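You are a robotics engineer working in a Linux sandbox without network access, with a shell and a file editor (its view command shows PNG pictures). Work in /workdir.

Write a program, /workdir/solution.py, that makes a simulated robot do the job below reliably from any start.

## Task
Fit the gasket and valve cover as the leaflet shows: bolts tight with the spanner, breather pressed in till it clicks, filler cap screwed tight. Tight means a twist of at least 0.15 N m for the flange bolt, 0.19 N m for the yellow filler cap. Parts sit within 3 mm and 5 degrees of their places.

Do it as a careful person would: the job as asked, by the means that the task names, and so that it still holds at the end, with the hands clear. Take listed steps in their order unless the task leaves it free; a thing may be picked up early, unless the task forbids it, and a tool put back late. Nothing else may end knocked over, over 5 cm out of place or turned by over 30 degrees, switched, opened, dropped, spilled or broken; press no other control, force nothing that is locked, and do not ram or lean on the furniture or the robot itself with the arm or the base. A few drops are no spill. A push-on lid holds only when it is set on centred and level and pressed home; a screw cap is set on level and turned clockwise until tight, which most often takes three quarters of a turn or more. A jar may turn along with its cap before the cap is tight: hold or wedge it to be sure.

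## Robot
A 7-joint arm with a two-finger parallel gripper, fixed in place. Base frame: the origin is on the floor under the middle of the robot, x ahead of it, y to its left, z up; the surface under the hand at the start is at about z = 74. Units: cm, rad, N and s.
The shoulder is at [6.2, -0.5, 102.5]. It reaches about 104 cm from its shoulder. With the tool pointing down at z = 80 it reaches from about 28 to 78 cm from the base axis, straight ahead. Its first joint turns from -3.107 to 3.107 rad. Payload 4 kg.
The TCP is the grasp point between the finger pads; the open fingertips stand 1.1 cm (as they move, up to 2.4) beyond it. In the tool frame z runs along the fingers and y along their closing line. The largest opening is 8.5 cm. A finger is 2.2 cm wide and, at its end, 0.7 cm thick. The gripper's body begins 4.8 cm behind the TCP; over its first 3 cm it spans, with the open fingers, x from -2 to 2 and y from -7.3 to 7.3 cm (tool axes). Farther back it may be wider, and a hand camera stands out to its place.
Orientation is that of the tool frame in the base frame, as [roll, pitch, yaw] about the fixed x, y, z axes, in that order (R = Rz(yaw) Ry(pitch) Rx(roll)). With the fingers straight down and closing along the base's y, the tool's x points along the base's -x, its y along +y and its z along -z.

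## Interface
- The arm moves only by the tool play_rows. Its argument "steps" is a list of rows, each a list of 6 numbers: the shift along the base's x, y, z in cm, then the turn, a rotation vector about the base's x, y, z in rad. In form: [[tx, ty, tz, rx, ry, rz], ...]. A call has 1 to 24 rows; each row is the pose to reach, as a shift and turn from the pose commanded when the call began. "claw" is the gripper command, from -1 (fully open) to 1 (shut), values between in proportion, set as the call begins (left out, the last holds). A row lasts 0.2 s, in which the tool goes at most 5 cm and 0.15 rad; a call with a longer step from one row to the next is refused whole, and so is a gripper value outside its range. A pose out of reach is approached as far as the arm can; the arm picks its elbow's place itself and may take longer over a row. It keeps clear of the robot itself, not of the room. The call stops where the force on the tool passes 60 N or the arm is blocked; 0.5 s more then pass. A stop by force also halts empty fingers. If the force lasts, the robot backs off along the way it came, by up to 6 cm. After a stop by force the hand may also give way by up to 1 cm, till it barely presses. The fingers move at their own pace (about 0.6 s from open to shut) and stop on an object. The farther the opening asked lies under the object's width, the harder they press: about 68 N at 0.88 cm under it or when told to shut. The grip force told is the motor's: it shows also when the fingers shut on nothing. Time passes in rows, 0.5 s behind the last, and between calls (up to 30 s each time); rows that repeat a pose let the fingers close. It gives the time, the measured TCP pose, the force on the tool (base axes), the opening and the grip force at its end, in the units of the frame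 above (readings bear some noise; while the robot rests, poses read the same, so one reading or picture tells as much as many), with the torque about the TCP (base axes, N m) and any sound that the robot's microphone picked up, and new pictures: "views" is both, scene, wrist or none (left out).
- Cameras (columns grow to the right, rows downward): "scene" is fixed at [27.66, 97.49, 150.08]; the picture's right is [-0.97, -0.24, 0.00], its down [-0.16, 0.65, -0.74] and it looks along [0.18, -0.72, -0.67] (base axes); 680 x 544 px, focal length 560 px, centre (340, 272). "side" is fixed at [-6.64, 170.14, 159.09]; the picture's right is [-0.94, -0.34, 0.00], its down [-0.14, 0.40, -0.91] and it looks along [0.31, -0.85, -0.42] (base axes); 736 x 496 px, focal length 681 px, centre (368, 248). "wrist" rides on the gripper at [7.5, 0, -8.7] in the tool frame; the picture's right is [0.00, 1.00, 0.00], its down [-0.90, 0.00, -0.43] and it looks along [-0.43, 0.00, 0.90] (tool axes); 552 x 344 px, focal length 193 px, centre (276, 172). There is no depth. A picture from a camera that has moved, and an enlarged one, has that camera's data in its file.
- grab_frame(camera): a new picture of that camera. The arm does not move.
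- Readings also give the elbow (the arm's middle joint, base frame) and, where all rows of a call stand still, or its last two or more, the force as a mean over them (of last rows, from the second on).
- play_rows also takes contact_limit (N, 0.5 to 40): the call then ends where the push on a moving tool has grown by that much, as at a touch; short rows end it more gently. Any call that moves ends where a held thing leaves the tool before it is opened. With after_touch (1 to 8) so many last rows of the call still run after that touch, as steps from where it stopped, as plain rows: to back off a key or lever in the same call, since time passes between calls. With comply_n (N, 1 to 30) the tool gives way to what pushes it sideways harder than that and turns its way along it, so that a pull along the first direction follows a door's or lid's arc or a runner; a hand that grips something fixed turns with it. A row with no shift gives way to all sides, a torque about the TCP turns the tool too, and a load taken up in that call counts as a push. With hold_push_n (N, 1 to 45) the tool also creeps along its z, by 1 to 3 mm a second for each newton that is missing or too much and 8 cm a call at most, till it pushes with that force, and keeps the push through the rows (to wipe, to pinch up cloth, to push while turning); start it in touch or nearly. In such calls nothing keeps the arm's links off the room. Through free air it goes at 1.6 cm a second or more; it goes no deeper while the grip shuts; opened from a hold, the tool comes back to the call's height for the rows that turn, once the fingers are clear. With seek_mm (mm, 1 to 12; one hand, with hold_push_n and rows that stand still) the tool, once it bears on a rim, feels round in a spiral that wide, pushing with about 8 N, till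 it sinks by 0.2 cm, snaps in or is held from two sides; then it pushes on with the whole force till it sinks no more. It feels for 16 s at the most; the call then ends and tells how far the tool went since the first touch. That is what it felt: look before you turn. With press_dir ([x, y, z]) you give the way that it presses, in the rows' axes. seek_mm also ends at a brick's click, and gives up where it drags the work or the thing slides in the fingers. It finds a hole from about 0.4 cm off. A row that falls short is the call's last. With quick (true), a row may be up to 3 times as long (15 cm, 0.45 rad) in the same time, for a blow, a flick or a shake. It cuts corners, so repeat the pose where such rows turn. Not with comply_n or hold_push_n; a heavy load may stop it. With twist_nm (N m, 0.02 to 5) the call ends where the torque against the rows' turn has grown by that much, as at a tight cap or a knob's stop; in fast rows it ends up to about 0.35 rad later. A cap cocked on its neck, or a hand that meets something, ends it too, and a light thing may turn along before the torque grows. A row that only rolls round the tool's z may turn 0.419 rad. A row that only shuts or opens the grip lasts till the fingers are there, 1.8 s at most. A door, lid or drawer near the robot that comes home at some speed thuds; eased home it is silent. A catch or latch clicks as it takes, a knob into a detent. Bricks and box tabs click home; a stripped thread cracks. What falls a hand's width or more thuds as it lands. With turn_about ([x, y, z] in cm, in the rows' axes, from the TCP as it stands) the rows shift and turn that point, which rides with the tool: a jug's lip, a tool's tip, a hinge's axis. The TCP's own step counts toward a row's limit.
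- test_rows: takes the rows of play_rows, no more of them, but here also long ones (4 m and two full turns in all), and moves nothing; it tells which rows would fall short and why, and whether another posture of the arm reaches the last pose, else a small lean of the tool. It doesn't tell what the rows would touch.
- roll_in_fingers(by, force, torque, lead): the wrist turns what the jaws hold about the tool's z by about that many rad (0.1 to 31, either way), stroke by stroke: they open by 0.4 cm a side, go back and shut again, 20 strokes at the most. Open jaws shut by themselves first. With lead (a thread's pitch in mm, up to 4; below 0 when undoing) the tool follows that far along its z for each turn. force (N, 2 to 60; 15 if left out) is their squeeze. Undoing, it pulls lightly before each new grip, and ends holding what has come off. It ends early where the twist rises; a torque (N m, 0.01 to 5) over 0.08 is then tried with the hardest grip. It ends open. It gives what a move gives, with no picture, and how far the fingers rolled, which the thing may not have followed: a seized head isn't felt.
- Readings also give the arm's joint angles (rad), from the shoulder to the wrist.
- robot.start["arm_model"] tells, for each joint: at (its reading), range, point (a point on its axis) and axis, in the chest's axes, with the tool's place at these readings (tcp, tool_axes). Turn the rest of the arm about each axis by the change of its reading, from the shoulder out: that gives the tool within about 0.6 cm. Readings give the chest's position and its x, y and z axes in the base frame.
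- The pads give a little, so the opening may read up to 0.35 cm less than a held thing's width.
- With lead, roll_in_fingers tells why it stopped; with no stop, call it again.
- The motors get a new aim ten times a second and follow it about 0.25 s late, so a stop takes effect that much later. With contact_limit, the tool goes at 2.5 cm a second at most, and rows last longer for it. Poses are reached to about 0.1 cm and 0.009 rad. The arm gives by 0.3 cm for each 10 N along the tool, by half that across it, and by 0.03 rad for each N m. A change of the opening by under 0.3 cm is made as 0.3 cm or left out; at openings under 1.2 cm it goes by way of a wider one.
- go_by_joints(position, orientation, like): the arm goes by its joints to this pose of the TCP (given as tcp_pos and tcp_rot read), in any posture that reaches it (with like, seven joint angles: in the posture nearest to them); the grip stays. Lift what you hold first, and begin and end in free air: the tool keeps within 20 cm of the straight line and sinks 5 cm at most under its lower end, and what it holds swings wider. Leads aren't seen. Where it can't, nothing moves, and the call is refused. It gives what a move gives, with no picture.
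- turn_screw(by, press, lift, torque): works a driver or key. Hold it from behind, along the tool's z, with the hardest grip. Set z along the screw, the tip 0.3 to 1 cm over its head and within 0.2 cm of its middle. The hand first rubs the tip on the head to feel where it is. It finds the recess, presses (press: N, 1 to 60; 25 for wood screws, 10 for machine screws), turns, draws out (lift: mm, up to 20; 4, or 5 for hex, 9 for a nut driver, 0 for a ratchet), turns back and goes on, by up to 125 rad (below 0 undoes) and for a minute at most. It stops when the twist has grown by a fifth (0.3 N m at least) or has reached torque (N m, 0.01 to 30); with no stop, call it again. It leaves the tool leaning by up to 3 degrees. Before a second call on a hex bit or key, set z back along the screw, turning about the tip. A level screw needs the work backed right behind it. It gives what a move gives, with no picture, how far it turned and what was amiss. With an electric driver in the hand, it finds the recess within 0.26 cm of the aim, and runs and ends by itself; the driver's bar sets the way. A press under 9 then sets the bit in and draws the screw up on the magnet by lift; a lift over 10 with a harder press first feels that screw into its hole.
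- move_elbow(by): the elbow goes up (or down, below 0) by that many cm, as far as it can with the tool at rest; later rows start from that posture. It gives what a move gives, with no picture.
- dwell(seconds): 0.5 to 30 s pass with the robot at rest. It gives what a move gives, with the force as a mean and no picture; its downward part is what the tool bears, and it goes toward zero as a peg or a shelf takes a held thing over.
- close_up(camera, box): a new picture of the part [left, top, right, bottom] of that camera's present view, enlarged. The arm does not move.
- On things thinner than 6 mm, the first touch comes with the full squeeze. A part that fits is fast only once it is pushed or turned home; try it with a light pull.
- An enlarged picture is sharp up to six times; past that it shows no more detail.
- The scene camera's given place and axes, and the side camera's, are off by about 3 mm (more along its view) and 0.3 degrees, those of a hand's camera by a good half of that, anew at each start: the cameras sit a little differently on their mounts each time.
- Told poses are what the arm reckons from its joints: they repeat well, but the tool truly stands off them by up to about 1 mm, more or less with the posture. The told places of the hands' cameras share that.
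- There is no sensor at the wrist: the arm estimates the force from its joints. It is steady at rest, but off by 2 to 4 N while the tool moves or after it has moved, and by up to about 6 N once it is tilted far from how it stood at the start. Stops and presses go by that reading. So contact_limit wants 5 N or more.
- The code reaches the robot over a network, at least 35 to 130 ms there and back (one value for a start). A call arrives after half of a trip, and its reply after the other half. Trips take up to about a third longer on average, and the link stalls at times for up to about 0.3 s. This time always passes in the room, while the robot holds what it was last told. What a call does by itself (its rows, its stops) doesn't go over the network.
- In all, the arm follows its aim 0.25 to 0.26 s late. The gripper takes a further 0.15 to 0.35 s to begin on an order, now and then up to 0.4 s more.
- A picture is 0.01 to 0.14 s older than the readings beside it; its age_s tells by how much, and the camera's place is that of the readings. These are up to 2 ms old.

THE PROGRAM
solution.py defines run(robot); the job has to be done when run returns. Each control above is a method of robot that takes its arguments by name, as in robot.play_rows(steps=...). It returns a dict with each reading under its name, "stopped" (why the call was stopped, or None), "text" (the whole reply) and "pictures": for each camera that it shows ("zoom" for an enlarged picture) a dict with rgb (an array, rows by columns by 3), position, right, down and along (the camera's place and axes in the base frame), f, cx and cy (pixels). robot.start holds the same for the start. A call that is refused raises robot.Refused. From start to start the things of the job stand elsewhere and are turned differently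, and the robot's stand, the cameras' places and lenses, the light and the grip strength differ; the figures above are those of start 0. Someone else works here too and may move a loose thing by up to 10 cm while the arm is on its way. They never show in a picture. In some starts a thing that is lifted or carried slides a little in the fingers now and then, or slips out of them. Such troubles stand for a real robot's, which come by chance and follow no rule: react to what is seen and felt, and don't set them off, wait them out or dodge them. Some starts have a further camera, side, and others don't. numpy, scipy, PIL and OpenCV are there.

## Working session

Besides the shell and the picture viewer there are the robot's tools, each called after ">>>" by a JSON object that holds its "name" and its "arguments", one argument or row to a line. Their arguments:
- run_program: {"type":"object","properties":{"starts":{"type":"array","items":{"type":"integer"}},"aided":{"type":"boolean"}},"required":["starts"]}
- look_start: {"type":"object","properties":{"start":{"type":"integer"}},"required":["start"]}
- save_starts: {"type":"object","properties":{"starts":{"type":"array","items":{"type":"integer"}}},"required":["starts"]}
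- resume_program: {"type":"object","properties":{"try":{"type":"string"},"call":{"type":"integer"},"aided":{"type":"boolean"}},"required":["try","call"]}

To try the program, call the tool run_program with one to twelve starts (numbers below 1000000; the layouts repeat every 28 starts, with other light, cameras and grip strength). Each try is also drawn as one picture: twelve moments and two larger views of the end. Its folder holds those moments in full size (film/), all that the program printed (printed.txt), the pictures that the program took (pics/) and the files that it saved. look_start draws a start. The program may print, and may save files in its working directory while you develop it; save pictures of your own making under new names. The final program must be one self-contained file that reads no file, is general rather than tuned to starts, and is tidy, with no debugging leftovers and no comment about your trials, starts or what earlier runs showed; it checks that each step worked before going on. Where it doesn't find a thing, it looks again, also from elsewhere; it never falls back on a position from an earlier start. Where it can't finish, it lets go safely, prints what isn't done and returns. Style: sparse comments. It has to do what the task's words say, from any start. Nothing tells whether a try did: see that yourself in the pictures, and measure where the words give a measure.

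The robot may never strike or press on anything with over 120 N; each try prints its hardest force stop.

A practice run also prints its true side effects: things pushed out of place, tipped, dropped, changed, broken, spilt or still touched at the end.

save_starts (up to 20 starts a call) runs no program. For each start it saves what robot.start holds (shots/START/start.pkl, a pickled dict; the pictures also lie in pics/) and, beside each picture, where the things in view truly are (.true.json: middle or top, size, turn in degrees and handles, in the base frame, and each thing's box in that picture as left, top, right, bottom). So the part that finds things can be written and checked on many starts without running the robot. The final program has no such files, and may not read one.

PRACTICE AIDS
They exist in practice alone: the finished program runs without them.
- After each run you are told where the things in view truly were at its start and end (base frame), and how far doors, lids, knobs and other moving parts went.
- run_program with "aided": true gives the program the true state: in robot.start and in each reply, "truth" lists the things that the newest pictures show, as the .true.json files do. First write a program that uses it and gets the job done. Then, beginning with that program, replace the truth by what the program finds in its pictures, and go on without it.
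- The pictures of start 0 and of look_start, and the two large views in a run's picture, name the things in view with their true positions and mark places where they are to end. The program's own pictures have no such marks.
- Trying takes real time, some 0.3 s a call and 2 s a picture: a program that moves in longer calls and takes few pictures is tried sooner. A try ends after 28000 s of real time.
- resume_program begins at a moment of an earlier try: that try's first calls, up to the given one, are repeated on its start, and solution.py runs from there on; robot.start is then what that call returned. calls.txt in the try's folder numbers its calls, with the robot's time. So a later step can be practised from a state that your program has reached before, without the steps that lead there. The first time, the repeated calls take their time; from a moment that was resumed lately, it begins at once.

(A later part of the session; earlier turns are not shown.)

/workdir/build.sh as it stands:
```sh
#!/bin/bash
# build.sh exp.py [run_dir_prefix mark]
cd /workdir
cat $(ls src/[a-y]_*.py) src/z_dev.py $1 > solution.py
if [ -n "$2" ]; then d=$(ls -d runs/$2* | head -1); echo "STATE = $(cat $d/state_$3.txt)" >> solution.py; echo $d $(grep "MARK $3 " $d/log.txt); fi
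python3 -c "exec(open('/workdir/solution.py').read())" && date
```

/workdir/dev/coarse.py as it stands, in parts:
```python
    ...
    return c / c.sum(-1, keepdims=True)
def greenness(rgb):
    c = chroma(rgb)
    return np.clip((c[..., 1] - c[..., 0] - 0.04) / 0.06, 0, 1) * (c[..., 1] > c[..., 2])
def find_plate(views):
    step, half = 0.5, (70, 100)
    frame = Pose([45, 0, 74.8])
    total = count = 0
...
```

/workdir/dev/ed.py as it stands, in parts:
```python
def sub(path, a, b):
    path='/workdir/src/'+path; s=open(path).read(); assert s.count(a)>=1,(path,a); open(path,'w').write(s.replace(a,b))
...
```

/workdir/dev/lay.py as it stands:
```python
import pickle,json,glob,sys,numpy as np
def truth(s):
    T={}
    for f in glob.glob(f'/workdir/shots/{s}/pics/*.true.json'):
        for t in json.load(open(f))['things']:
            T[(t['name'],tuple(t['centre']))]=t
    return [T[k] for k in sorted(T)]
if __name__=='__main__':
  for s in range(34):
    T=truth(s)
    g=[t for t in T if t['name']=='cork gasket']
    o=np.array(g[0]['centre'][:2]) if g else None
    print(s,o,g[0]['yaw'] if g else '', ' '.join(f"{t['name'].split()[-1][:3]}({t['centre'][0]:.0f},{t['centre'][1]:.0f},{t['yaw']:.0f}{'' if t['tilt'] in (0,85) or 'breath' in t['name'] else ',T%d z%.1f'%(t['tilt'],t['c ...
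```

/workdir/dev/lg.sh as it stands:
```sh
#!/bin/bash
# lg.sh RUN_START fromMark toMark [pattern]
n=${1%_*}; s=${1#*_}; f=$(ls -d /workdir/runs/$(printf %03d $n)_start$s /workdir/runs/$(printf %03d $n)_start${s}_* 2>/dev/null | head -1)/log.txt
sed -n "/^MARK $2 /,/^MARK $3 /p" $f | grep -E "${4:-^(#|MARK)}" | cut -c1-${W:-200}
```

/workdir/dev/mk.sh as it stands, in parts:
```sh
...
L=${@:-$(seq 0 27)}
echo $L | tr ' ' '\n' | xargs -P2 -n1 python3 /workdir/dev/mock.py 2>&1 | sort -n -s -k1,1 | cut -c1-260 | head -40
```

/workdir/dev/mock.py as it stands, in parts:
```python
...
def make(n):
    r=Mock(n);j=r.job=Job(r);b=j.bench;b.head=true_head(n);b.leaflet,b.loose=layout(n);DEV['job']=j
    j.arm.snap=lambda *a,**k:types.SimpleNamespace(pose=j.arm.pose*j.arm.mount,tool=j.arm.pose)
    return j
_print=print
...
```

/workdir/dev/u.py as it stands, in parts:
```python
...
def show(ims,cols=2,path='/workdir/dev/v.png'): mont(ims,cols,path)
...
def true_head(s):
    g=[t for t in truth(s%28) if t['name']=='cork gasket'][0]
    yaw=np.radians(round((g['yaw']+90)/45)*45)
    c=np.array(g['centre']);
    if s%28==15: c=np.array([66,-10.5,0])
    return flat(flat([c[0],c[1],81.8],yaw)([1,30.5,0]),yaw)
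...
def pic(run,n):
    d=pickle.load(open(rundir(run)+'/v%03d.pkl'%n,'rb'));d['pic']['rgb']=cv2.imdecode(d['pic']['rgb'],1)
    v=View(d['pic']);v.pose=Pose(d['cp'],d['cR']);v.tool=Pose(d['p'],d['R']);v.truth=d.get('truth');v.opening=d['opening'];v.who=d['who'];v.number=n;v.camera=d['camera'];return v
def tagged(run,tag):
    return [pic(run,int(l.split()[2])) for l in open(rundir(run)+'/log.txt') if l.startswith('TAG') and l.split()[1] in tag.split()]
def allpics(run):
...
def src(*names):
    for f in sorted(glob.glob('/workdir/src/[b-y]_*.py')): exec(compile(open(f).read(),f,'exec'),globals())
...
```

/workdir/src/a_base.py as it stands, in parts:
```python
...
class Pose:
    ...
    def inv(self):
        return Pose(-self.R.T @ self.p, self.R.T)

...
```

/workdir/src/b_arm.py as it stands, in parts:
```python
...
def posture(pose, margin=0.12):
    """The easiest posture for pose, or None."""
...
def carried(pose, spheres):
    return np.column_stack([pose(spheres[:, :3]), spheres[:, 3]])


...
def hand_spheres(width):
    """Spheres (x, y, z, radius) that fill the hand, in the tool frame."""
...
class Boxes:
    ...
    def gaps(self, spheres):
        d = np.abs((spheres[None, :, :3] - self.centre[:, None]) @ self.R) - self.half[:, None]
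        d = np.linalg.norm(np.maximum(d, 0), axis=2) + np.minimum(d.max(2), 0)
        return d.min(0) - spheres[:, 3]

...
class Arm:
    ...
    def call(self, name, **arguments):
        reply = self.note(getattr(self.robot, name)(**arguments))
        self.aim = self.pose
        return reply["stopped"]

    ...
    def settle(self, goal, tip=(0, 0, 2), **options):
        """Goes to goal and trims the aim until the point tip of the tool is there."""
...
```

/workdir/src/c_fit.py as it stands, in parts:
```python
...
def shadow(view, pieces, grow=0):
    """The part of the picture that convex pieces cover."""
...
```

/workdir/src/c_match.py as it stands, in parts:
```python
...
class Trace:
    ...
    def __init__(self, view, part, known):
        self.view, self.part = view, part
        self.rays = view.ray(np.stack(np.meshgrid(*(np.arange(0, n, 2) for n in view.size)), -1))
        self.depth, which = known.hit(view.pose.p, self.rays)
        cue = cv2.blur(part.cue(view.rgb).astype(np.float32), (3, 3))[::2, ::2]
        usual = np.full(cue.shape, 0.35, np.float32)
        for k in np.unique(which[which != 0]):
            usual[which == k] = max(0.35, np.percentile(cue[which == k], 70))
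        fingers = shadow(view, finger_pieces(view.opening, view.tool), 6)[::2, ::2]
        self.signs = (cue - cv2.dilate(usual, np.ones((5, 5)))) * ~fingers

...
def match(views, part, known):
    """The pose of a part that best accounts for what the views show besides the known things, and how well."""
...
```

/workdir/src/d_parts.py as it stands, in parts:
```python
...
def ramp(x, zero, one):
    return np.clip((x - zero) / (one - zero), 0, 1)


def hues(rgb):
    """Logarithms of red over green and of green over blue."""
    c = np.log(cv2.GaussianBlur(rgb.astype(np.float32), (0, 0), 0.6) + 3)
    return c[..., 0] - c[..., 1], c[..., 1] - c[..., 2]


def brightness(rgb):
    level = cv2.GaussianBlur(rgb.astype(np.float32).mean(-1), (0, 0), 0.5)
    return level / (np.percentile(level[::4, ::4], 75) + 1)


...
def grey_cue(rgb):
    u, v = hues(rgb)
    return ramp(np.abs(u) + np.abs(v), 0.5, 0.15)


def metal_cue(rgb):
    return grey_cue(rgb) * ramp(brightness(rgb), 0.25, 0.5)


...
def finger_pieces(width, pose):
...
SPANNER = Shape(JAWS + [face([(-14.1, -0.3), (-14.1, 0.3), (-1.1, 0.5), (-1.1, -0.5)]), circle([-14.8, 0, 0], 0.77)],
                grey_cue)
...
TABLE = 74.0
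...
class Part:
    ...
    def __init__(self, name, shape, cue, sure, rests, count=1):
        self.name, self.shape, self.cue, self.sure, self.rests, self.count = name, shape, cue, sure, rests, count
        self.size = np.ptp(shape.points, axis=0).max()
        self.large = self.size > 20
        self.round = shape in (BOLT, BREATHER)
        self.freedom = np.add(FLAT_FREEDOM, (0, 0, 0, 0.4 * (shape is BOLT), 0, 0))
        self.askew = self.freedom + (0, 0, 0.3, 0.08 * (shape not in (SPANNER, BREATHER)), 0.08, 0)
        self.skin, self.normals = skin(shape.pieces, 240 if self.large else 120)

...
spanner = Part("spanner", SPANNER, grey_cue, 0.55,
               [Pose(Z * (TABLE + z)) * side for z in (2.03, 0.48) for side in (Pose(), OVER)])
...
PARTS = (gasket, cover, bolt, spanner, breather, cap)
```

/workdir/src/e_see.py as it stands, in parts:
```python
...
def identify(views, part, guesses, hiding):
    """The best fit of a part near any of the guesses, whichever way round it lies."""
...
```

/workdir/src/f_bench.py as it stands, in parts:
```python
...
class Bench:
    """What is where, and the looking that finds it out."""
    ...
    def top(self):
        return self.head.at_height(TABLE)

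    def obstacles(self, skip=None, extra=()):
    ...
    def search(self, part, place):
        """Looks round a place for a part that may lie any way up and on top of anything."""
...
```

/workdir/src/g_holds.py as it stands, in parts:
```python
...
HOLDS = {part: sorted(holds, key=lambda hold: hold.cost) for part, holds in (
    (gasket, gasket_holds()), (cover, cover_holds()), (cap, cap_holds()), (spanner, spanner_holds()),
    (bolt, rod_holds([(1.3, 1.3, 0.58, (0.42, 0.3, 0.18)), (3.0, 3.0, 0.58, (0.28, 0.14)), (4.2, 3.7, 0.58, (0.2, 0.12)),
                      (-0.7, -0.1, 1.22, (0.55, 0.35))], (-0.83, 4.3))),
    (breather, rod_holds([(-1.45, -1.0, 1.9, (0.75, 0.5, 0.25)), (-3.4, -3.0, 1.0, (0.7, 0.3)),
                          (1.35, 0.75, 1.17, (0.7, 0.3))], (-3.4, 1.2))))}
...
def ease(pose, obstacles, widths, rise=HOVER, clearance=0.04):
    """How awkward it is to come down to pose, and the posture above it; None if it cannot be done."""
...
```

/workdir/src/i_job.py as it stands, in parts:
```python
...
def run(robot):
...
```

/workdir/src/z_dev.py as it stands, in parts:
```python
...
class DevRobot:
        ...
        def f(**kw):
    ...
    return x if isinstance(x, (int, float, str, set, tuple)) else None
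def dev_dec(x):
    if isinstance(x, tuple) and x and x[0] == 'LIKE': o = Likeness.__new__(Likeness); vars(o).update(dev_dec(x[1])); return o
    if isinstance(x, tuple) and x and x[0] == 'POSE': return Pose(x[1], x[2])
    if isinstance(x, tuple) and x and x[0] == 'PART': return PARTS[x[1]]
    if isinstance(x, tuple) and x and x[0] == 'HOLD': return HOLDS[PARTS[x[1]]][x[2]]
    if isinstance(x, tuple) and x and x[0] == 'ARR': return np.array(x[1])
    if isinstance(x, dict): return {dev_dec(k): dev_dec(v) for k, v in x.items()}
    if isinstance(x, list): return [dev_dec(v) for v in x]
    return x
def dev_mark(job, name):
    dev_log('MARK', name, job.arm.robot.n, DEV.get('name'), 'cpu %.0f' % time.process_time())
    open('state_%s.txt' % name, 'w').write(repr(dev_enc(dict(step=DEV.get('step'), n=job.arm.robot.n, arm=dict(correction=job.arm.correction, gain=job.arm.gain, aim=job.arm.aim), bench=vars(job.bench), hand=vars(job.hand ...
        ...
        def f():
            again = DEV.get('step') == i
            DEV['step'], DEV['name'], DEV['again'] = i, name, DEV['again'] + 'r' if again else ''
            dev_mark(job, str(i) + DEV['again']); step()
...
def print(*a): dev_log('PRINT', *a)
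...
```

```bash
cd /workdir && cat dev/mock.py | head -60; cat > dev/st.py <<'E'
import sys; ARG=sys.argv[1:]
__name__='x';exec(open('/workdir/dev/mock.py').read())
_z=open('/workdir/src/z_dev.py').read(); exec(_z[_z.index('def dev_dec'):_z.index('def dev_mark')])
def state(run,mark='stuck'):
    n,s=run.split('_');j=make(int(s)%28);S=dev_dec(eval(open('/workdir/runs/%03d_start%s/state_%s.txt'%(int(n),s,mark)).read()))
    for o,k in ((j.bench,'bench'),(j.hand,'hand'),(j,'job')): vars(o).update({a:b for a,b in S[k].items() if b is not None})
    return j
E
cat > /tmp/a.py <<'E'
exec(open('/workdir/dev/st.py').read())
for r,part in (('27_4',bolt),('27_42',bolt),('27_28',spanner)):
    j=state(r);b=j.bench;t=b.loose[part][-1];ob=b.obstacles(t);T=b.top.inv()
    _print(r,b.head.p,(T*t).p,(T*t).R[:,0],'leaflet',(T*b.leaflet).p,(T*b.leaflet).yaw,[(p.name,(T*x).p) for p in PARTS for x in b.loose[p]])
    ok=[h for h in HOLDS[part] if ease(t*h.tool,ob,(h.width,h.gape),clearance=-.12)];_print(len(ok))
    geo=[]
    for h in HOLDS[part]:
        S=np.vstack([hand_spheres(round(w,1)) for w in (h.width,h.gape)]);g=ob.gaps(carried(t*h.tool,S))-0.6*ramp(S[:,2],0,-7)
        geo.append((g.min(),S[g.argmin()],h.width,posture(t*h.tool) is not None,T.R@(t*h.tool).R[:,2]))
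    for g in sorted(geo,key=lambda g:-g[0])[:3]+sorted([g for g in geo if g[3]],key=lambda g:-g[0])[:3]: _print(g)
E
python3 /tmp/a.py
```

```text
# kinematic mock with perfect sight: tests logic and planning.  usage: mock.py layouts...
exec(open('/workdir/dev/u.py').read());src()
import time,types,traceback
VERB='-v' in sys.argv
DEV={}
def say(*a):
    if VERB or a[0] in('aside','rake') or a[0]=='swing' and a[1][0]>6: OUT.append(' '.join(str(np.round(x,2)) if isinstance(x,(float,np.ndarray)) else str(x) for x in a if not isinstance(x,Pose)))
def last(*a): pass
dev_mark=dev_picture=last
def dev_err(*a): return ''
tru=dev_err
def dev_trouble(n,t): OUT.append('TROUBLE %s: %s'%(n,t))
class Fit:
    def __init__(s,views,shape,guess,*a,**k):
        s.pose=Pose(guess.p,guess.R);s.quality=1.;s.score=1
        s.edges=[types.SimpleNamespace(view=v,misses=lambda p:np.zeros(3),scale=1,weight=np.ones(50)) for v in views]
def hexagon(view,m,*a,**k): return float(np.round(m[0]))
def lettering(*a): return .3
def coloured(*a): return 1
class Likeness:
    def __init__(s,*a): pass
    def slide(s,v): return Pose()
class Mock:
    class Refused(Exception): pass
    def __init__(s,n):
        s.start=start(n);s.q=np.array(s.start['joint angles']);s.pose=forward(s.q)[2];s.open=8.5;s.n=0;s.t=0;s.flips=0
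    def rep(s,stop=None,text='',**k):
        s.n+=1
        return dict(tcp_pos=s.pose.p,tcp_rot=Rotation.from_matrix(s.pose.R).as_euler('xyz'),opening=s.open,ft_force=[0,0,0],torque=[0,0,1.],finger_force=0,stopped=stop,text=text+' heard: snap',**{'joint angles':s.q},**k)
    def play_rows(s,steps,claw=None,**k):
        base=prev=s.job.arm.aim;assert 0<len(steps)<=24
        for r in steps:
            p=base.turned(r[3:]).shifted(r[:3]);v=rotvec(prev.R.T@p.R)
            assert np.linalg.norm(p.p-prev.p)<=5 and np.linalg.norm(v)<=(.419 if np.abs(v[:2]).max()<1e-3 else .15),'row too long'
            opts=[o for d in (0,-.01,.01,-.03,.03,-.08,.08,-.2,.2) for o in inverse(p,s.q[2]+d) if slack(o)>-.04]
            q=min(opts,key=lambda o:np.linalg.norm(o-s.q),default=None)
            if q is None or np.abs(q-s.q).max()>1.5: OUT.append('SHORT');return s.rep(text='out of reach')
            s.q,s.pose,prev=q,p,p;s.t+=.2
        if claw is not None:
            s.open=(1-claw)/2*8.5
            f=sys._getframe(3)
            if f.f_code.co_name=='grasp' and s.open<f.f_locals['hold'].width: s.open=f.f_locals['hold'].width
            elif s.open==0 and 'cap' in f.f_code.co_name: s.open=1.2
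            elif f.f_code.co_name=='run_down': s.open=max(s.open,1)
        return s.rep('torque' if 'hold_push_n' in k and 'twist_nm' in k and s.job.cap_turns>1 else None)
    def go_by_joints(s,position,orientation,like):
        s.t+=np.abs(s.q-like).max()*3+.7;s.q=np.array(like);s.pose=Pose(position,Rotation.from_euler('xyz',orientation).as_matrix());return s.rep()
    def roll_in_fingers(s,**k): return s.rep('the twist rose',**{'fingers rolled':.1})
def layout(n):
    f='/workdir/dev/layouts/%d.pkl'%n
    if os.path.exists(f):
        d=pickle.load(open(f,'rb'));return Pose(*d['leaflet']),{p:[Pose(*x) for x in d[p.name]] for p in PARTS}
    top=true_head(n).at_height(74);L={p:[] for p in PARTS};L[spanner]=[top*flat([-17.5,-34.3,2.03],-np.pi/2)]
    for t in truth(n):
        k=t['name'].split()[-1];c=np.array(t['centre']);y=np.radians(t['yaw']);p=dict(cover=cover,cap=cap,gasket=gasket,valve=breather,bolt=bolt).get(k)
        if p: L[p].append(flat(c*[1,1,0],y+np.pi/2*p.large)*Pose(-p.shape.middle*X)*p.rests[0])
    return top*Pose(19*X),L
def make(n):
    r=Mock(n);j=r.job=Job(r);b=j.bench;b.head=true_head(n);b.leaflet,b.loose=layout(n);DEV['job']=j
    j.arm.snap=lambda *a,**k:types.SimpleNamespace(pose=j.arm.pose*j.arm.mount,tool=j.arm.pose)
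27_4 [61.968 10.044 81.8  ] [-10.185  -1.415   0.549] [ 0.057 -0.986 -0.159] leaflet [13.746 -9.624  0.   ] 0.111457946815742 [('bolt', array([-10.185,  -1.415,   0.549])), ('spanner', array([-17.47 , -34.303,   2.03 ])), ('breather', array([-22.091,  27.084,   0.93 ])), ('filler cap', array([-19.24 ,  15.373,   0.   ]))]
0
(np.float64(-0.24709766715538584), array([-0.385,  0.98 ,  2.06 ,  0.33 ]), 0.58, True, array([ 0.198, -0.081, -0.977]))
(np.float64(-0.24709766715538584), array([ 0.385, -0.98 ,  2.06 ,  0.33 ]), 0.58, True, array([ 0.198, -0.081, -0.977]))
(np.float64(-0.2732761041594713), array([-0.77,  0.98,  2.06,  0.33]), 0.58, True, array([ 0.198, -0.081, -0.977]))
(np.float64(-0.24709766715538584), array([-0.385,  0.98 ,  2.06 ,  0.33 ]), 0.58, True, array([ 0.198, -0.081, -0.977]))
(np.float64(-0.24709766715538584), array([ 0.385, -0.98 ,  2.06 ,  0.33 ]), 0.58, True, array([ 0.198, -0.081, -0.977]))
(np.float64(-0.2732761041594713), array([-0.77,  0.98,  2.06,  0.33]), 0.58, True, array([ 0.198, -0.081, -0.977]))
27_42 [ 50.988 -36.867  81.8  ] [13.03   5.089  0.662] [-0.246 -0.965 -0.09 ] leaflet [19.234 -8.722  0.   ] 0.2637015875652949 [('bolt', array([13.03 ,  5.089,  0.662])), ('spanner', array([-17.476, -34.367,   2.03 ])), ('breather', array([-12.411,   1.249,   0.93 ])), ('filler cap', array([-19.143,  39.57 ,   0.   ]))]
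0
(np.float64(-0.2978100588917477), array([-1.   , -5.662, -6.4  ,  1.1  ]), 0.58, True, array([-0.012,  0.347, -0.938]))
(np.float64(-0.2978100588917477), array([ 1.   ,  5.662, -6.4  ,  1.1  ]), 0.58, True, array([-0.012,  0.347, -0.938]))
(np.float64(-0.3603200438706252), array([-1.   , -5.737, -6.4  ,  1.1  ]), 0.58, True, array([-0.012,  0.347, -0.938]))
(np.float64(-0.2978100588917477), array([-1.   , -5.662, -6.4  ,  1.1  ]), 0.58, True, array([-0.012,  0.347, -0.938]))
(np.float64(-0.2978100588917477), array([ 1.   ,  5.662, -6.4  ,  1.1  ]), 0.58, True, array([-0.012,  0.347, -0.938]))
(np.float64(-0.3603200438706252), array([-1.   , -5.737, -6.4  ,  1.1  ]), 0.58, True, array([-0.012,  0.347, -0.938]))
27_28 [61.996 14.977 81.8  ] [18.237 -4.172  0.48 ] [0.187 0.982 0.   ] leaflet [20.002 -5.186  0.   ] -0.25043123265853784 [('spanner', array([18.237, -4.172,  0.48 ])), ('breather', array([-18.503, -10.567,   0.93 ])), ('filler cap', array([-10.361,  46.672,   0.   ]))]
0
(np.float64(-2.73424647487011), array([ 1.   ,  5.713, -6.4  ,  1.1  ]), 0.916, False, array([-0.055, -0.29 , -0.955]))
(np.float64(-2.73424647487011), array([-1.   , -5.713, -6.4  ,  1.1  ]), 0.916, False, array([-0.055, -0.29 , -0.955]))
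(np.float64(-2.773260792681434), array([-1.   ,  5.713, -6.4  ,  1.1  ]), 0.916, False, array([ 0.,  0., -1.]))
(np.float64(-3.0334443335942627), array([-1.   ,  5.713, -6.4  ,  1.1  ]), 0.778, True, array([ 0.,  0., -1.]))
(np.float64(-3.0334443335942636), array([ 1.   , -5.713, -6.4  ,  1.1  ]), 0.778, True, array([ 0.,  0., -1.]))
(np.float64(-3.0956949591563063), array([-1.   ,  5.713, -6.4  ,  1.1  ]), 0.916, True, array([ 0.055,  0.29 , -0.955]))
```

```bash
cd /workdir && cat > /tmp/a.py <<'E'
exec(open('/workdir/dev/u.py').read());src()
ims=[]
for r,n in (('027_start44',136),('027_start44',137),('027_start44',138)):
    v=pic(r,n);rgb=v.rgb[110:290,110:380];u,w=hues(rgb);d=np.clip((w-u)*1200+100,0,255).astype(np.uint8)
    ims+=[cv2.resize(x,None,fx=2,fy=2,interpolation=cv2.INTER_CUBIC) for x in (rgb,np.dstack([d]*3),np.dstack([np.clip(w*900+100,0,255).astype(np.uint8)]*3))]
show(ims,3)
import collections
c=collections.Counter()
for s in range(28):
    T=true_head(s).inv()
    for t in truth(s): c[t['name']]+=1
print(c)
E
python3 /tmp/a.py
```

```text
Counter({'flange bolt': 112, 'breather valve': 28, 'cork gasket': 28, 'small valve cover': 28, 'yellow filler cap': 28, 'combination spanner': 17, 'leaflet': 1})
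```

View /workdir/dev/v.png

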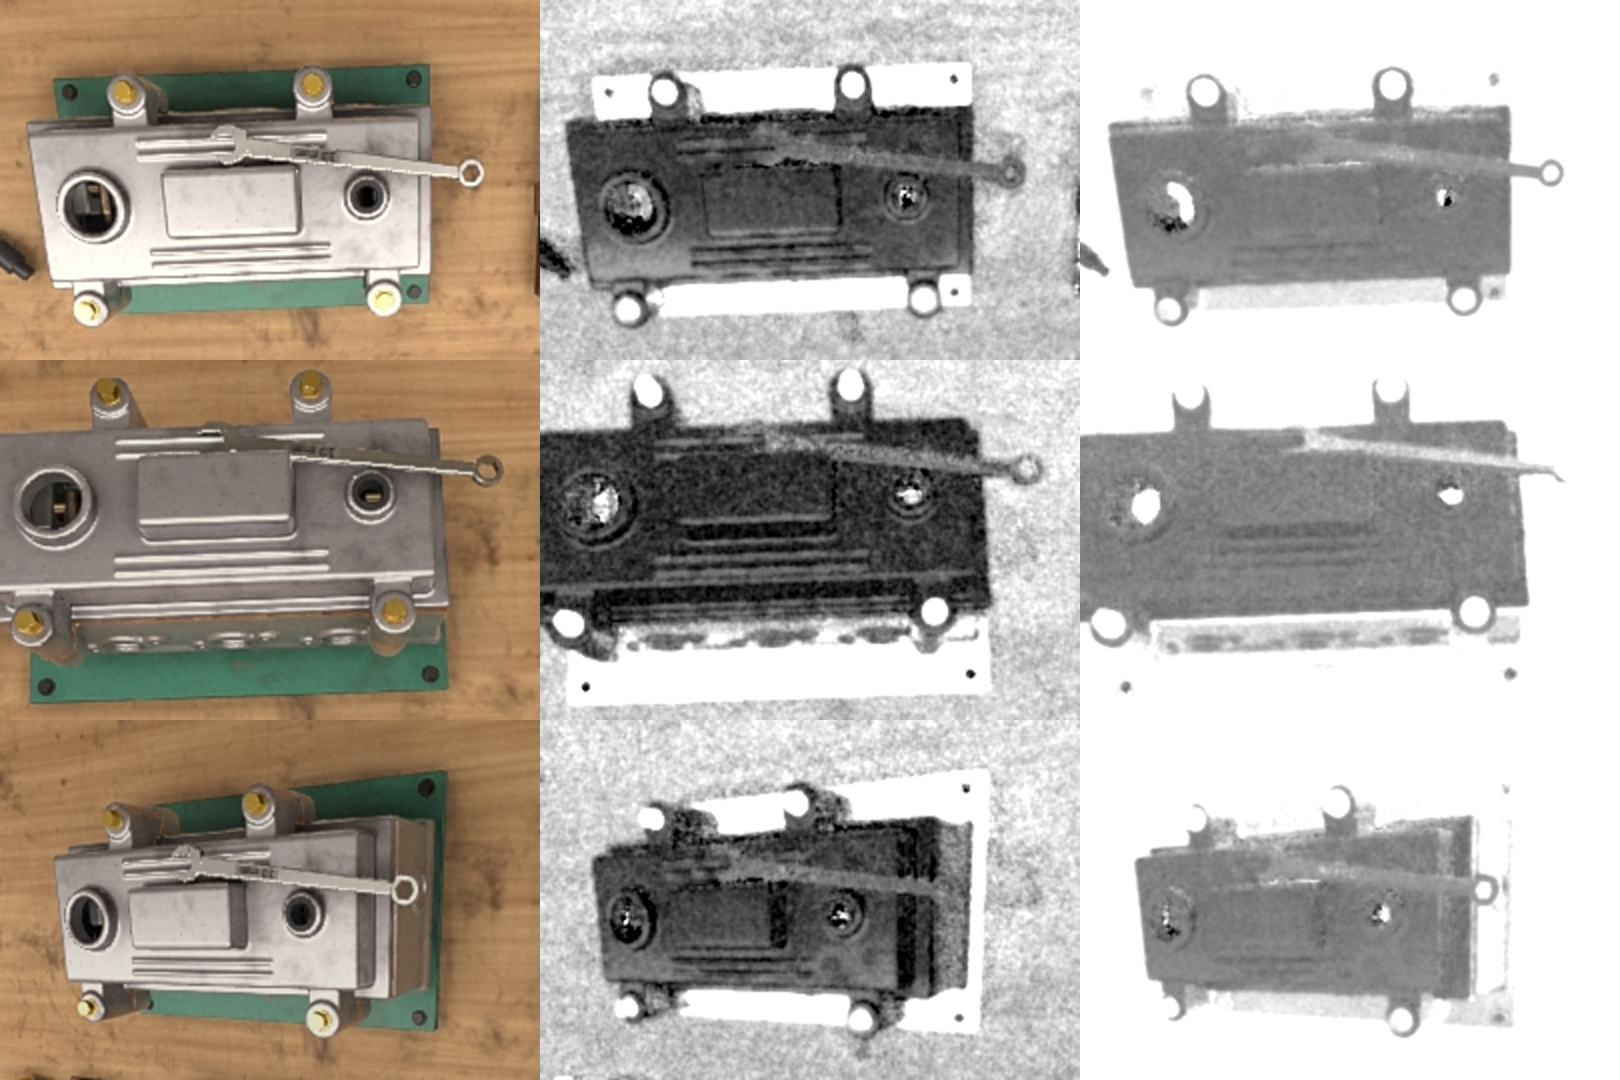

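```bash
cd /workdir && cat > /tmp/a.py <<'E'
exec(open('/workdir/dev/u.py').read());src()
import re
for d in sorted(glob.glob('runs/02[467]_*')):
    r=os.path.basename(d);L=[l for l in open(d+'/log.txt') if l.startswith('PIC')]
    c=[int(l.split()[1]) for l in L if 'seated' in l and 'gasket' not in l][:8:2]
    s=[int(l.split()[1]) for l in L if "'take_spanner'" in l and 'grasp' in l][:2]
    out=[]
    for ns in (c,s):
        o=[]
        for n in ns:
            v=pic(r,n);u,w=hues(v.rgb);m=cv2.erode(((grey_cue(v.rgb)>.8)&(brightness(v.rgb)>.7)&~shadow(v,finger_pieces(v.opening,v.tool),8)).astype(np.uint8),np.ones((3,3)))>0
            if m.sum()>50: o.append('%d/%d/%d'%tuple(1000*np.percentile((w-u)[m],[15,50,85])))
        out.append(' '.join(o))
    if out[0]: print(r[1:].replace('start',''),out)
E
python3 /tmp/a.py
```

```text
26_19 ['-33/-22/-12 -30/-19/-10 -35/-23/-13 -29/-18/-9', '19/29/40 16/25/33']
26_25 ['-26/27/45 -19/28/45 -45/-27/-9 -44/-26/-5', '13/32/46 8/29/45']
26_26 ['-26/-19/-12 -21/-14/-7 -40/-28/-14 -34/-19/-5', '24/33/46 23/34/45']
26_27 ['-7/4/14 0/7/17 -21/-8/3 -20/-8/4', '41/53/83 34/51/84']
26_3 ['-12/3/127 -9/3/121 -20/-6/12 -19/-5/22', '49/141/142 47/131/141']
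26_4 ['-22/0/38 -20/-12/-4 -29/-18/-4 -31/-19/-7', '24/35/40 21/32/39']
26_5 ['-41/-22/-1 -31/-16/3 -42/-23/-5 -38/-19/8', '18/36/51 7/21/33']
26_9 ['-48/-39/-26 -41/-31/-22 -48/-35/-23 -43/-34/-26', '']
27_19 ['-38/-27/-18 -36/-25/-16 -41/-29/-19 -34/-24/-15', '-31/-19/31 -31/-20/16']
27_28 ['-24/-11/59 -17/-6/12 -49/-34/-16 -43/-31/-14', '18/30/101 11/27/101']
27_35 ['-59/-48/-34 -51/-42/-29 -57/-47/-39 -50/-43/-36', '-16/-1/14 -23/-9/2']
27_4 ['-36/-21/-10 -30/-22/3 -42/-31/-18 -45/-33/-19', '']
27_42 ['-13/3/17 -4/5/20 -32/-17/0 -29/-15/0', '']
27_44 ['-45/-30/-18 -37/-27/-15 -56/-39/-22 -59/-44/-24', '-1/17/37 -16/8/35']
27_46 ['-31/-12/4 -27/-11/3 -53/-29/-5 -55/-31/-7', '9/34/57 2/27/44']
27_49 ['-27/-10/11 -19/-9/4 -42/-31/-19 -44/-32/-19', '-27/19/32 -26/18/32']
27_50 ['-38/-22/-6 -29/-13/3 -41/-23/-5 -31/-15/0', '20/32/44 9/23/38']
27_9 ['-38/-28/-15 -31/-22/-10 -38/-23/-7 -32/-23/-15', '9/16/22 0/6/14']
```

```bash
cd /workdir && cat > exp/r19.py <<'E'
def run(robot):
    import builtins
    robot = DevRobot(robot); arm = Arm(robot); pose = arm.pose
    def T():
        r = robot.grab_frame(camera='wrist')
        return [(t['centre'], t['yaw'], t['tilt']) for t in r['truth'] if 'bolt' in t['name'] and np.linalg.norm((t['centre'] - pose.p)[:2]) < 2 or 'cover' in t['name']]
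    builtins.print(T())
    for kw in [dict(by=1.05, force=7, torque=0.06, lead=1)] * 4 + [dict(by=1.05, force=7)] + [dict(by=1.05, force=7, torque=0.06, lead=1)] + [dict(by=1.05, force=15, torque=0.08, lead=1)] * 2 + [dict(by=-1.05, force=15)] + [dict(by=1.05, force=7, torque=0.06, lead=1)] * 3:
        stop = arm.call('roll_in_fingers', **kw)
        builtins.print(list(kw.values()), arm.reply['fingers rolled'], arm.reply['strokes'], (stop or '')[:30], T()[:2])
        arm.settle(pose, turn=0.14)
E
./build.sh exp/r19.py; grep -n -E '^ *19[3-5]\b' runs/027_start19/calls.txt | cut -c1-150
```

```text
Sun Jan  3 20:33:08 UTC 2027
193:193 540.2 s play_rows
194:194 541.9 s play_rows
195:195 552.7 s roll_in_fingers
```

>>> {"name": "resume_program", "arguments": {
  "try": "027_start19",
  "call": 194,
  "aided": true
}}

```text
start 19: the program ran to its end; ended at 682 s after 49 calls; force stops 0; side effects: none; picture: runs/028_start19/film.png
truly, at the start (base frame, cm): cork gasket middle [71.0, -25.5, 75.5], turned -90.0 degrees; small valve cover middle [78.6, 43.8, 76.7], turned 52.0 degrees; flange bolt middle [57.3, 29.8, 74.7], turned -45.0 degrees; flange bolt middle [71.5, 23.5, 74.5], turned -54.0 degrees; flange bolt middle [56.4, -7.8, 74.5], turned 147.0 degrees; flange bolt middle [62.5, 0.6, 74.9], turned -171.0 degrees; breather valve middle [55.4, 41.1, 74.9], turned -21.0 degrees; yellow filler cap middle [50.1, 18.0, 75.7], turned 169.0 degrees
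truly, at the end (base frame, cm): cork gasket middle [72.0, 5.0, 82.0], turned -90.0 degrees; small valve cover middle [72.0, 5.0, 84.8], turned -90.0 degrees; flange bolt middle [65.6, 14.5, 83.8], turned 116.0 degrees; flange bolt middle [71.5, 23.5, 74.5], turned -54.0 degrees; flange bolt middle [78.4, -0.5, 84.2], turned -91.0 degrees; flange bolt middle [62.5, 0.6, 74.9], turned -171.0 degrees; breather valve middle [55.4, 41.1, 74.9], turned -21.0 degrees; yellow filler cap middle [50.1, 18.0, 75.7], turned 169.0 degrees; leaflet middle [100.1, -1.7, 87.3], turned -83.0 degrees; combination spanner middle [54.5, -22.0, 75.8], turned -90.0 degrees
[([72.0, 5.0, 84.8], -90.0, 0), ([78.4, -0.5, 84.3], -95.0, 0)]
[1.05, 7, 0.06, 1] 0.035 2 the twist at the wrist rose to [([72.0, 5.0, 84.8], -90.0, 0), ([78.4, -0.5, 84.3], -95.0, 0)]
[1.05, 7, 0.06, 1] 0.157 2 the twist at the wrist rose to [([72.0, 5.0, 84.8], -90.0, 0), ([78.4, -0.5, 84.3], -101.0, 0)]
[1.05, 7, 0.06, 1] 0.035 2 the twist at the wrist rose to [([72.0, 5.0, 84.8], -90.0, 0), ([78.4, -0.5, 84.3], -95.0, 0)]
[1.05, 7, 0.06, 1] 0.035 2 the twist at the wrist rose to [([72.0, 5.0, 84.8], -90.0, 0), ([78.4, -0.5, 84.3], -95.0, 0)]
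[1.05, 7] 1.047 2  [([72.0, 5.0, 84.8], -90.0, 0), ([78.4, -0.5, 84.3], -150.0, 0)]
[1.05, 7, 0.06, 1] 1.047 1  [([72.0, 5.0, 84.8], -90.0, 0), ([78.4, -0.5, 84.3], 149.0, 0)]
[1.05, 15, 0.08, 1] 1.047 1  [([72.0, 5.0, 84.8], -90.0, 0), ([78.4, -0.5, 84.2], 90.0, 0)]
[1.05, 15, 0.08, 1] 1.047 1  [([72.0, 5.0, 84.8], -90.0, 0), ([78.4, -0.5, 84.2], 30.0, 0)]
[-1.05, 15] -1.047 1  [([72.0, 5.0, 84.8], -90.0, 0), ([78.4, -0.5, 84.2], 90.0, 0)]
[1.05, 7, 0.06, 1] 1.047 1  [([72.0, 5.0, 84.8], -90.0, 0), ([78.4, -0.5, 84.2], 29.0, 0)]
[1.05, 7, 0.06, 1] 1.047 1  [([72.0, 5.0, 84.8], -90.0, 0), ([78.4, -0.5, 84.2], -31.0, 0)]
[1.05, 7, 0.06, 1] 1.047 1  [([72.0, 5.0, 84.8], -90.0, 0), ([78.4, -0.5, 84.2], -91.0, 0)]
```

```bash
cd /workdir && W=170 dev/lg.sh 27_46 14r 14rr '^(MARK|PIC|# (search|measure|rest|TROUBLE|aside|grasp|refused|[0-9]))' | cut -c1-110 | head -12;  W=260 dev/lg.sh 27_49 7rr 9 '^(MARK|# (rest|TROUBLE|aside|grasp|refused|[0-9]))' | head -30; grep -n 'passed 60\|force stop\|passes' runs/027_start49/log.txt | cut -c1-300 | head -3
```

```text
MARK 14r 651 screw the filler cap on cpu 83
PIC 149 wrist ['search', 'locate', 'take', 'set_cap']
PIC 150 wrist ['search', 'locate', 'take', 'set_cap']
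PIC 151 wrist ['search', 'locate', 'take', 'set_cap']
# search filler cap 3 0.04 <[37.51, -50.81, 87.33] [38.3, -49.0, 12.7]> fil(-5,0,0;23)
PIC 152 wrist ['search', 'locate', 'take', 'set_cap']
PIC 153 wrist ['search', 'locate', 'take', 'set_cap']
PIC 154 wrist ['search', 'locate', 'take', 'set_cap']
# search filler cap 3 0.06 <[37.63, -51.6, 87.78] [7.4, -63.7, 5.2]> fil(-1,-1,-4;23)
PIC 155 wrist ['search', 'locate', 'take', 'set_cap']
PIC 156 wrist ['search', 'locate', 'take', 'set_cap']
PIC 157 wrist ['search', 'locate', 'take', 'set_cap']
MARK 7rr 308 put in bolt 4 cpu 52
# rest 0.28 bol(0,0,0;85)
# aside bolt 24 True [-4.05, 19.41, 0.91]
# grasp bolt 136 1.7 1.88 <[4.14, 0.0, 2.21] [0.0, 177.1, -0.0]> hover <[0.03, -0.07, 0.0] [-0.0, -0.0, 0.3]> 0.87
# 328 1123.6 play {'claw': 1.0} [17.55, 65.46, 77.01] [3.14, -0.037, -0.951] F [-3.9, -0.3, 3.3] T [-0.04, -0.63, 0.09] o 0.0 50.1  ['mean force: [-3.03, -0.26, 2.32]']
# TROUBLE put in bolt 4 the bolt was not gripped
MARK 7rrr 331 put in bolt 4 cpu 58
# rest 0.28 bol(0,0,0;85)
# aside bolt 24 True [-4.64, 19.55, 0.9]
# grasp bolt 134 1.7 1.88 <[2.94, 0.0, 2.13] [0.0, 177.1, -0.0]> hover <[-0.03, -0.02, -0.0] [0.0, 0.0, -0.0]> 0.85
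# 343 1156.8 play {'claw': 1.0} [18.01, 64.37, 77.13] [-3.142, -0.044, -1.044] F [-2.0, -1.3, 0.5] T [0.09, -0.37, 0.01] o 0.0 49.7 stopped in row 1: the force on the tool passed its limit at 60 N (the readings are from after the stop) ['mean force: [-2.78, 0.
# TROUBLE put in bolt 4 the bolt was not gripped
MARK 7rrrr 346 put in bolt 4 cpu 62
# rest 0.11 bol(1,0,0;85)
# aside bolt 24 True [-4.16, 19.53, 0.66]
# grasp bolt 135 1.7 1.88 <[3.06, 0.0, 2.13] [179.9, 0.0, -4.5]> hover <[-0.09, -0.05, -0.01] [0.0, 0.0, -0.1]> 0.94
# rest 0.13 bol(0,0,0;85)
# grasp bolt 2 0.16 1.88 <[0.97, 0.0, 2.04] [0.0, 151.4, -0.0]> hover <[0.06, -0.06, 0.01] [-0.0, 0.0, 0.0]> 0.92
MARK 8 418 tighten bolt 1 cpu 69
# rest 0.7 spa(1,-1,-2;0)
# grasp spanner 0 0.0 2.6 <[-5.2, 0.0, 1.68] [180.0, 0.0, 0.0]> hover <[-0.03, -0.01, 0.0] [0.0, 0.0, 0.2]> 0.88
# 430 1496.9 play {'claw': 1.0} [44.97, 18.04, 78.42] [3.141, -0.025, -0.782] F [-1.9, -1.2, 3.7] T [0.01, -0.33, -0.03] o 0.0 53.0  ['mean force: [-2.29, -0.97, 2.62]']
# TROUBLE tighten bolt 1 the spanner was not gripped
MARK 8r 433 tighten bolt 1 cpu 74
# rest 0.23 spa(1,0,-2;0)
# grasp spanner 0 0.0 2.6 <[-5.2, 0.0, 1.68] [180.0, 0.0, 0.0]> hover <[-0.1, 0.04, 0.0] [0.0, 0.0, -0.1]> 0.94
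MARK 9 498 tighten bolt 2 cpu 88
```

```bash
cd /workdir && cat dev/ed.py && python3 - <<'E'
import sys;sys.path.insert(0,'dev')
from ed import *
sub('c_match','''        usual = np.full(cue.shape, 0.35, np.float32)
        for k in np.unique(which[which != 0]):
            usual[which == k] = max(0.35, np.percentile(cue[which == k], 70))
''','''        tint = cv2.blur(greenness(view.rgb), (3, 3))[::2, ::2]
        usual = np.full(cue.shape, 0.35, np.float32)
        for k in np.unique(which[which != 0]) if part is not cap else ():
            there = which == k
            if part is spanner and k > 0 and np.median(cue[there]) > 0.5:
                cue[there] *= ramp(tint[there] - np.median(tint[there]), 0.012, 0.04)
            usual[there] = max(0.35, np.percentile(cue[there], 70))
        too_wide = np.ones([int(1.3 * part.breadth * view.f / (view.pose.p[2] - TABLE) / 2) | 1] * 2)
        usual = np.maximum(usual, cv2.morphologyEx(cue, cv2.MORPH_OPEN, too_wide))
''')
sub('d_parts','''def brightness(rgb):''','''def greenness(rgb):
    u, v = hues(rgb)
    return v - u


def brightness(rgb):''')
sub('d_parts','''def metal_cue(rgb):''','''def steel_cue(rgb):
    """Grey, and a shade greener than the cover's alloy."""
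    return grey_cue(rgb) * (1 + 15 * np.clip(cv2.blur(greenness(rgb), (3, 3)), -0.05, 0.06))


def metal_cue(rgb):''')
sub('d_parts','''        self.size = np.ptp(shape.points, axis=0).max()
''','''        _, self.breadth, self.size = np.sort(np.ptp(shape.points, axis=0))
''')
E
cat > dev/rs.py <<'E'
# replay searches: rs.py glob [max per run]
exec(open('/workdir/dev/u.py').read());src()
import re,types
_z=open('/workdir/src/z_dev.py').read(); exec(_z[_z.index('def dev_dec'):_z.index('def dev_mark')])
for d in sorted(glob.glob('/workdir/runs/'+sys.argv[1])):
    r=os.path.basename(d);pics=[];cnt=0;out=[]
    for l in open(d+'/log.txt'):
        if l.startswith('MARK'): mark=l.split()[1]
        if l.startswith('PIC') and "['search'" in l: pics.append(int(l.split()[1]))
        if l.startswith('# search') and pics:
            part=[p for p in PARTS if p.name in l][0];old=float(re.search(r' (-?[\d.]+) <',l).group(1))
            V=[pic(r,n) for n in pics];pics=[];cnt+=1
            if cnt>int(sys.argv[2]) or len(sys.argv)>3 and part.name[:3] not in sys.argv[3]: continue
            b=Bench(None);vars(b).update(dev_dec(eval(open(d+'/state_%s.txt'%mark).read()))['bench'])
            if part.count==1: b.loose[part]=[]
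            s,g=match(V,part,b.obstacles());c=g(part.shape.middle)
            e=min([np.linalg.norm(t['centre']-c) for v in V for t in v.truth or [] if part.name in t['name']],default=-1)
            out.append('%s %.2f>%.2f e%.1f'%(part.name[:3],old,s,e))
    if out: print(r[1:].replace('start',''),'; '.join(out),flush=True)
E
time python3 dev/rs.py '02[67]_*' 9
```

```text
def sub(path, a, b):
    path='/workdir/src/'+path; s=open(path).read(); assert s.count(a)>=1,(path,a); open(path,'w').write(s.replace(a,b))
def cut(path, a, b, new):
    path='/workdir/src/'+path; s=open(path).read(); i=s.index(a); j=s.index(b,i+1) if b else len(s); open(path,'w').write(s[:i]+new+s[j:])
26_19 bol 0.22>0.21 e0.1
26_27 spa 0.39>0.39 e0.1; spa 0.41>0.41 e0.1
26_3 bol 0.19>0.19 e0.2; bol 0.21>0.21 e0.2; bol 0.19>0.19 e0.2
26_9 cov 0.01>0.01 e58.3; cov 0.00>0.00 e23.4; cov 0.01>0.01 e15.3; cov 0.00>0.02 e17.6; cov 0.00>0.00 e69.7; cov 0.01>0.01 e42.3; cov 0.01>0.01 e48.3; cov 0.01>0.01 e42.7; cov 0.02>0.02 e52.6
27_28 bol 0.16>0.16 e0.1; spa 0.09>0.09 e0.1; spa 0.08>0.08 e0.1; spa 0.11>0.11 e0.3
27_35 gas 0.31>0.31 e0.1
27_4 bol 0.15>0.15 e0.2
27_41 gas 0.33>0.33 e0.2
27_42 bol 0.22>0.22 e0.1; bol 0.20>0.20 e12.0
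27_44 gas 0.39>0.39 e0.2; bol 0.10>0.10 e0.2; bol 0.09>0.09 e0.3; spa 0.02>0.01 e39.5; spa 0.01>0.01 e9.3; spa 0.03>0.03 e11.5; spa 0.16>0.16 e31.3; spa 0.15>0.15 e32.7; spa 0.08>0.08 e36.7
27_46 bol 0.14>0.13 e0.1; spa 0.35>0.35 e0.1; bre 0.17>0.17 e0.2; fil 0.04>0.04 e0.7; fil 0.06>0.06 e0.3; fil 0.05>0.05 e0.3; fil 0.09>0.09 e21.8; fil 0.02>0.02 e1.2; fil 0.02>0.02 e0.8
27_49 bol 0.21>0.21 e0.2; bol 0.20>0.20 e0.2
27_50 bol 0.09>0.09 e27.8; bol 0.11>0.11 e0.2
27_9 bol 0.07>0.07 e0.1; bol 0.17>0.17 e19.0; bol 0.19>0.19 e0.1; spa 0.25>0.25 e0.3; spa 0.31>0.31 e0.2; spa 0.18>0.18 e0.2; spa 0.11>0.11 e20.5; spa 0.13>0.10 e14.2; spa 0.12>0.12 e1.3Traceback (most recent call last):
  File "<stdin>", line 3, in <module>
  File "/workdir/dev/ed.py", line 2, in sub
    path='/workdir/src/'+path; s=open(path).read(); assert s.count(a)>=1,(path,a); open(path,'w').write(s.replace(a,b))
                                 ~~~~^^^^^^
FileNotFoundError: [Errno 2] No such file or directory: '/workdir/src/c_match'

real	1m59.359s
user	1m55.238s
sys	0m5.196s
```

```bash
cd /workdir && sed -i "s#path='/workdir/src/'+path;#path='/workdir/src/'+path.replace('.py','')+'.py';#" dev/ed.py && python3 - <<'E'
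import sys;sys.path.insert(0,'dev')
from ed import *
sub('c_match','''        usual = np.full(cue.shape, 0.35, np.float32)
        for k in np.unique(which[which != 0]):
            usual[which == k] = max(0.35, np.percentile(cue[which == k], 70))
''','''        tint = cv2.blur(greenness(view.rgb), (3, 3))[::2, ::2]
        usual = np.full(cue.shape, 0.35, np.float32)
        for k in np.unique(which[which != 0]) if part is not cap else ():
            there = which == k
            if part is spanner and k > 0 and np.median(cue[there]) > 0.5:
                cue[there] *= ramp(tint[there] - np.median(tint[there]), 0.012, 0.04)
            usual[there] = max(0.35, np.percentile(cue[there], 70))
        too_wide = np.ones([int(1.3 * part.breadth * view.f / (view.pose.p[2] - TABLE) / 2) | 1] * 2)
        usual = np.maximum(usual, cv2.morphologyEx(cue, cv2.MORPH_OPEN, too_wide))
''')
sub('d_parts','''def brightness(rgb):''','''def greenness(rgb):
    u, v = hues(rgb)
    return v - u


def brightness(rgb):''')
sub('d_parts','''def metal_cue(rgb):''','''def steel_cue(rgb):
    """Grey, and a shade greener than the cover's alloy."""
    return grey_cue(rgb) * (1 + 15 * np.clip(cv2.blur(greenness(rgb), (3, 3)), -0.05, 0.06))


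def metal_cue(rgb):''')
sub('d_parts','''        self.size = np.ptp(shape.points, axis=0).max()
''','''        _, self.breadth, self.size = np.sort(np.ptp(shape.points, axis=0))
''')
E
(python3 dev/rs.py '027_start4*' 9 & python3 dev/rs.py '027_start[2359]*' 9;  python3 dev/rs.py '026_start2*' 9; wait)
```

```text
27_4 bol 0.15>0.15 e0.2
27_41 gas 0.33>0.33 e0.2
27_28 bol 0.16>0.16 e0.1; spa 0.09>0.29 e0.3; spa 0.08>0.24 e0.1; spa 0.11>0.31 e0.2
27_42 bol 0.22>0.22 e0.1; bol 0.20>0.18 e0.2
27_35 gas 0.31>0.31 e0.1
27_50 bol 0.09>0.03 e2.3; bol 0.11>0.11 e0.2
27_44 gas 0.39>0.39 e0.3; bol 0.10>0.10 e0.2; bol 0.09>0.09 e0.4; spa 0.02>0.19 e0.2; spa 0.01>0.28 e0.1; spa 0.03>0.33 e0.2; spa 0.16>0.05 e11.1; spa 0.15>0.11 e10.4; spa 0.08>0.14 e0.1
27_9 bol 0.07>0.07 e0.1; bol 0.17>0.05 e0.3; bol 0.19>0.19 e0.1; spa 0.25>0.28 e0.1; spa 0.31>0.31 e0.2; spa 0.18>0.18 e0.3; spa 0.11>0.08 e21.5; spa 0.13>0.09 e21.3; spa 0.12>0.12 e1.0
26_27 spa 0.39>0.39 e0.1; spa 0.41>0.41 e0.1
27_46 bol 0.14>0.14 e0.1; spa 0.35>0.36 e0.1; bre 0.17>0.17 e0.1; fil 0.04>0.34 e0.1; fil 0.06>0.30 e0.1; fil 0.05>0.34 e0.1; fil 0.09>0.09 e0.5; fil 0.02>0.11 e0.3; fil 0.02>0.02 e1.0
27_49 bol 0.21>0.21 e0.2; bol 0.20>0.20 e0.2
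```

```bash
cd /workdir && cat > /tmp/a.py <<'E'
exec(open('/workdir/dev/u.py').read());src()
_z=open('/workdir/src/z_dev.py').read(); exec(_z[_z.index('def dev_dec'):_z.index('def dev_mark')])
def err(V,p):
    t=[t for v in V for t in v.truth if 'spanner' in t['name']][0];return np.round((t['centre']-p(spanner.shape.middle*X)+[0,0,.22])*10).astype(int)
for d in sorted(glob.glob('runs/02[67]_*')):
    r=os.path.basename(d)
    if not os.path.exists(d+'/state_8.txt'): continue
    L=open(d+'/log.txt').read().split('MARK 8 ')[1].split('\n');ns=[int(l.split()[1]) for l in L if l.startswith('PIC')][:2];V=[pic(r,n) for n in ns]
    g=dev_dec(eval(open(d+'/state_8.txt').read()))['bench']['loose'][spanner][0];o=[]
    for c in (grey_cue,steel_cue):
        SPANNER.cue=c;f=identify(V,spanner,[g],[]);o.append('%.2f %s s%.2f'%(f.quality,err(V,f.pose),f.pose.R[2,0]*15))
    base=V[1].pose.p-V[0].pose.p
    print(r[1:].replace('start',''),*o,'across %.1f'%np.linalg.norm(np.cross(base,g.R[:,0])[2]))
ims=[]
for ns in ((136,137,138),(139,140,141)):
  V=[pic('027_start44',n) for n in ns];b=Bench(None);vars(b).update(dev_dec(eval(open('runs/027_start44/state_9r.txt').read()))['bench']);s,g=match(V,spanner,b.obstacles())
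  for c in (grey_cue,steel_cue,any_edge):
    SPANNER.cue=c;f=identify(V,spanner,[g],[]);print('%.2f %s'%(f.quality,err(V,f.pose)),f.pose.p,f.pose.R[:,0],f.pose.R[2,2])
E
python3 /tmp/a.py
```

```text
26_19 0.87 [1 1 0] s0.06 0.86 [1 1 0] s0.05 across 3.9
26_25 0.91 [ 0 -1 -1] s0.04 0.92 [ 0 -1 -1] s0.04 across 2.8
26_26 0.94 [ 1 -1 -1] s0.04 0.94 [ 1 -1 -1] s0.04 across 2.7
26_27 0.78 [ 0  0 -1] s0.05 0.79 [ 0  0 -1] s0.05 across 6.9
26_3 0.70 [ 0  0 -1] s0.04 0.70 [ 0  0 -1] s0.04 across 0.3
26_4 0.94 [1 0 0] s0.04 0.94 [1 0 0] s0.02 across 3.8
26_5 0.98 [0 1 0] s0.09 0.98 [0 1 0] s0.08 across 1.4
27_19 0.77 [1 1 0] s0.04 0.78 [1 1 0] s0.03 across 3.9
27_28 0.91 [ 0  0 -1] s0.11 0.91 [ 0  0 -1] s0.11 across 2.7
27_35 0.78 [ 0  0 -1] s0.22 0.78 [ 0  0 -1] s0.23 across 2.4
27_44 0.85 [ 1 -1  1] s0.31 0.86 [ 1 -1  1] s0.32 across 5.3
27_46 0.90 [0 0 0] s-0.09 0.90 [0 0 0] s-0.07 across 5.4
27_49 0.78 [ 0  0 -5] s0.38 0.79 [ 0  0 -5] s0.37 across 2.7
27_50 0.75 [ 0 -2  1] s0.37 0.77 [ 0 -2  1] s0.39 across 3.9
27_9 0.82 [1 0 0] s0.02 0.82 [1 0 0] s0.03 across 2.1
0.11 [3 3 1] [57.956 -9.865 85.51 ] [-0.144 -0.988 -0.048] -0.9988516598592349
0.56 [1 1 3] [60.235  4.679 85.828] [0.149 0.988 0.034] 0.9994350951741305
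0.66 [ 1  2 -1] [60.244  4.594 86.213] [0.149 0.988 0.025] 0.9996758654711133
0.11 [0 3 1] [58.062 -9.846 85.842] [-0.174 -0.985  0.008] -0.9999687150663799
0.66 [1 0 1] [60.252  4.776 85.774] [ 0.147  0.989 -0.006] 0.9999817367677623
0.68 [1 0 1] [60.252  4.762 85.81 ] [ 0.147  0.989 -0.007] 0.9999749204447681
```

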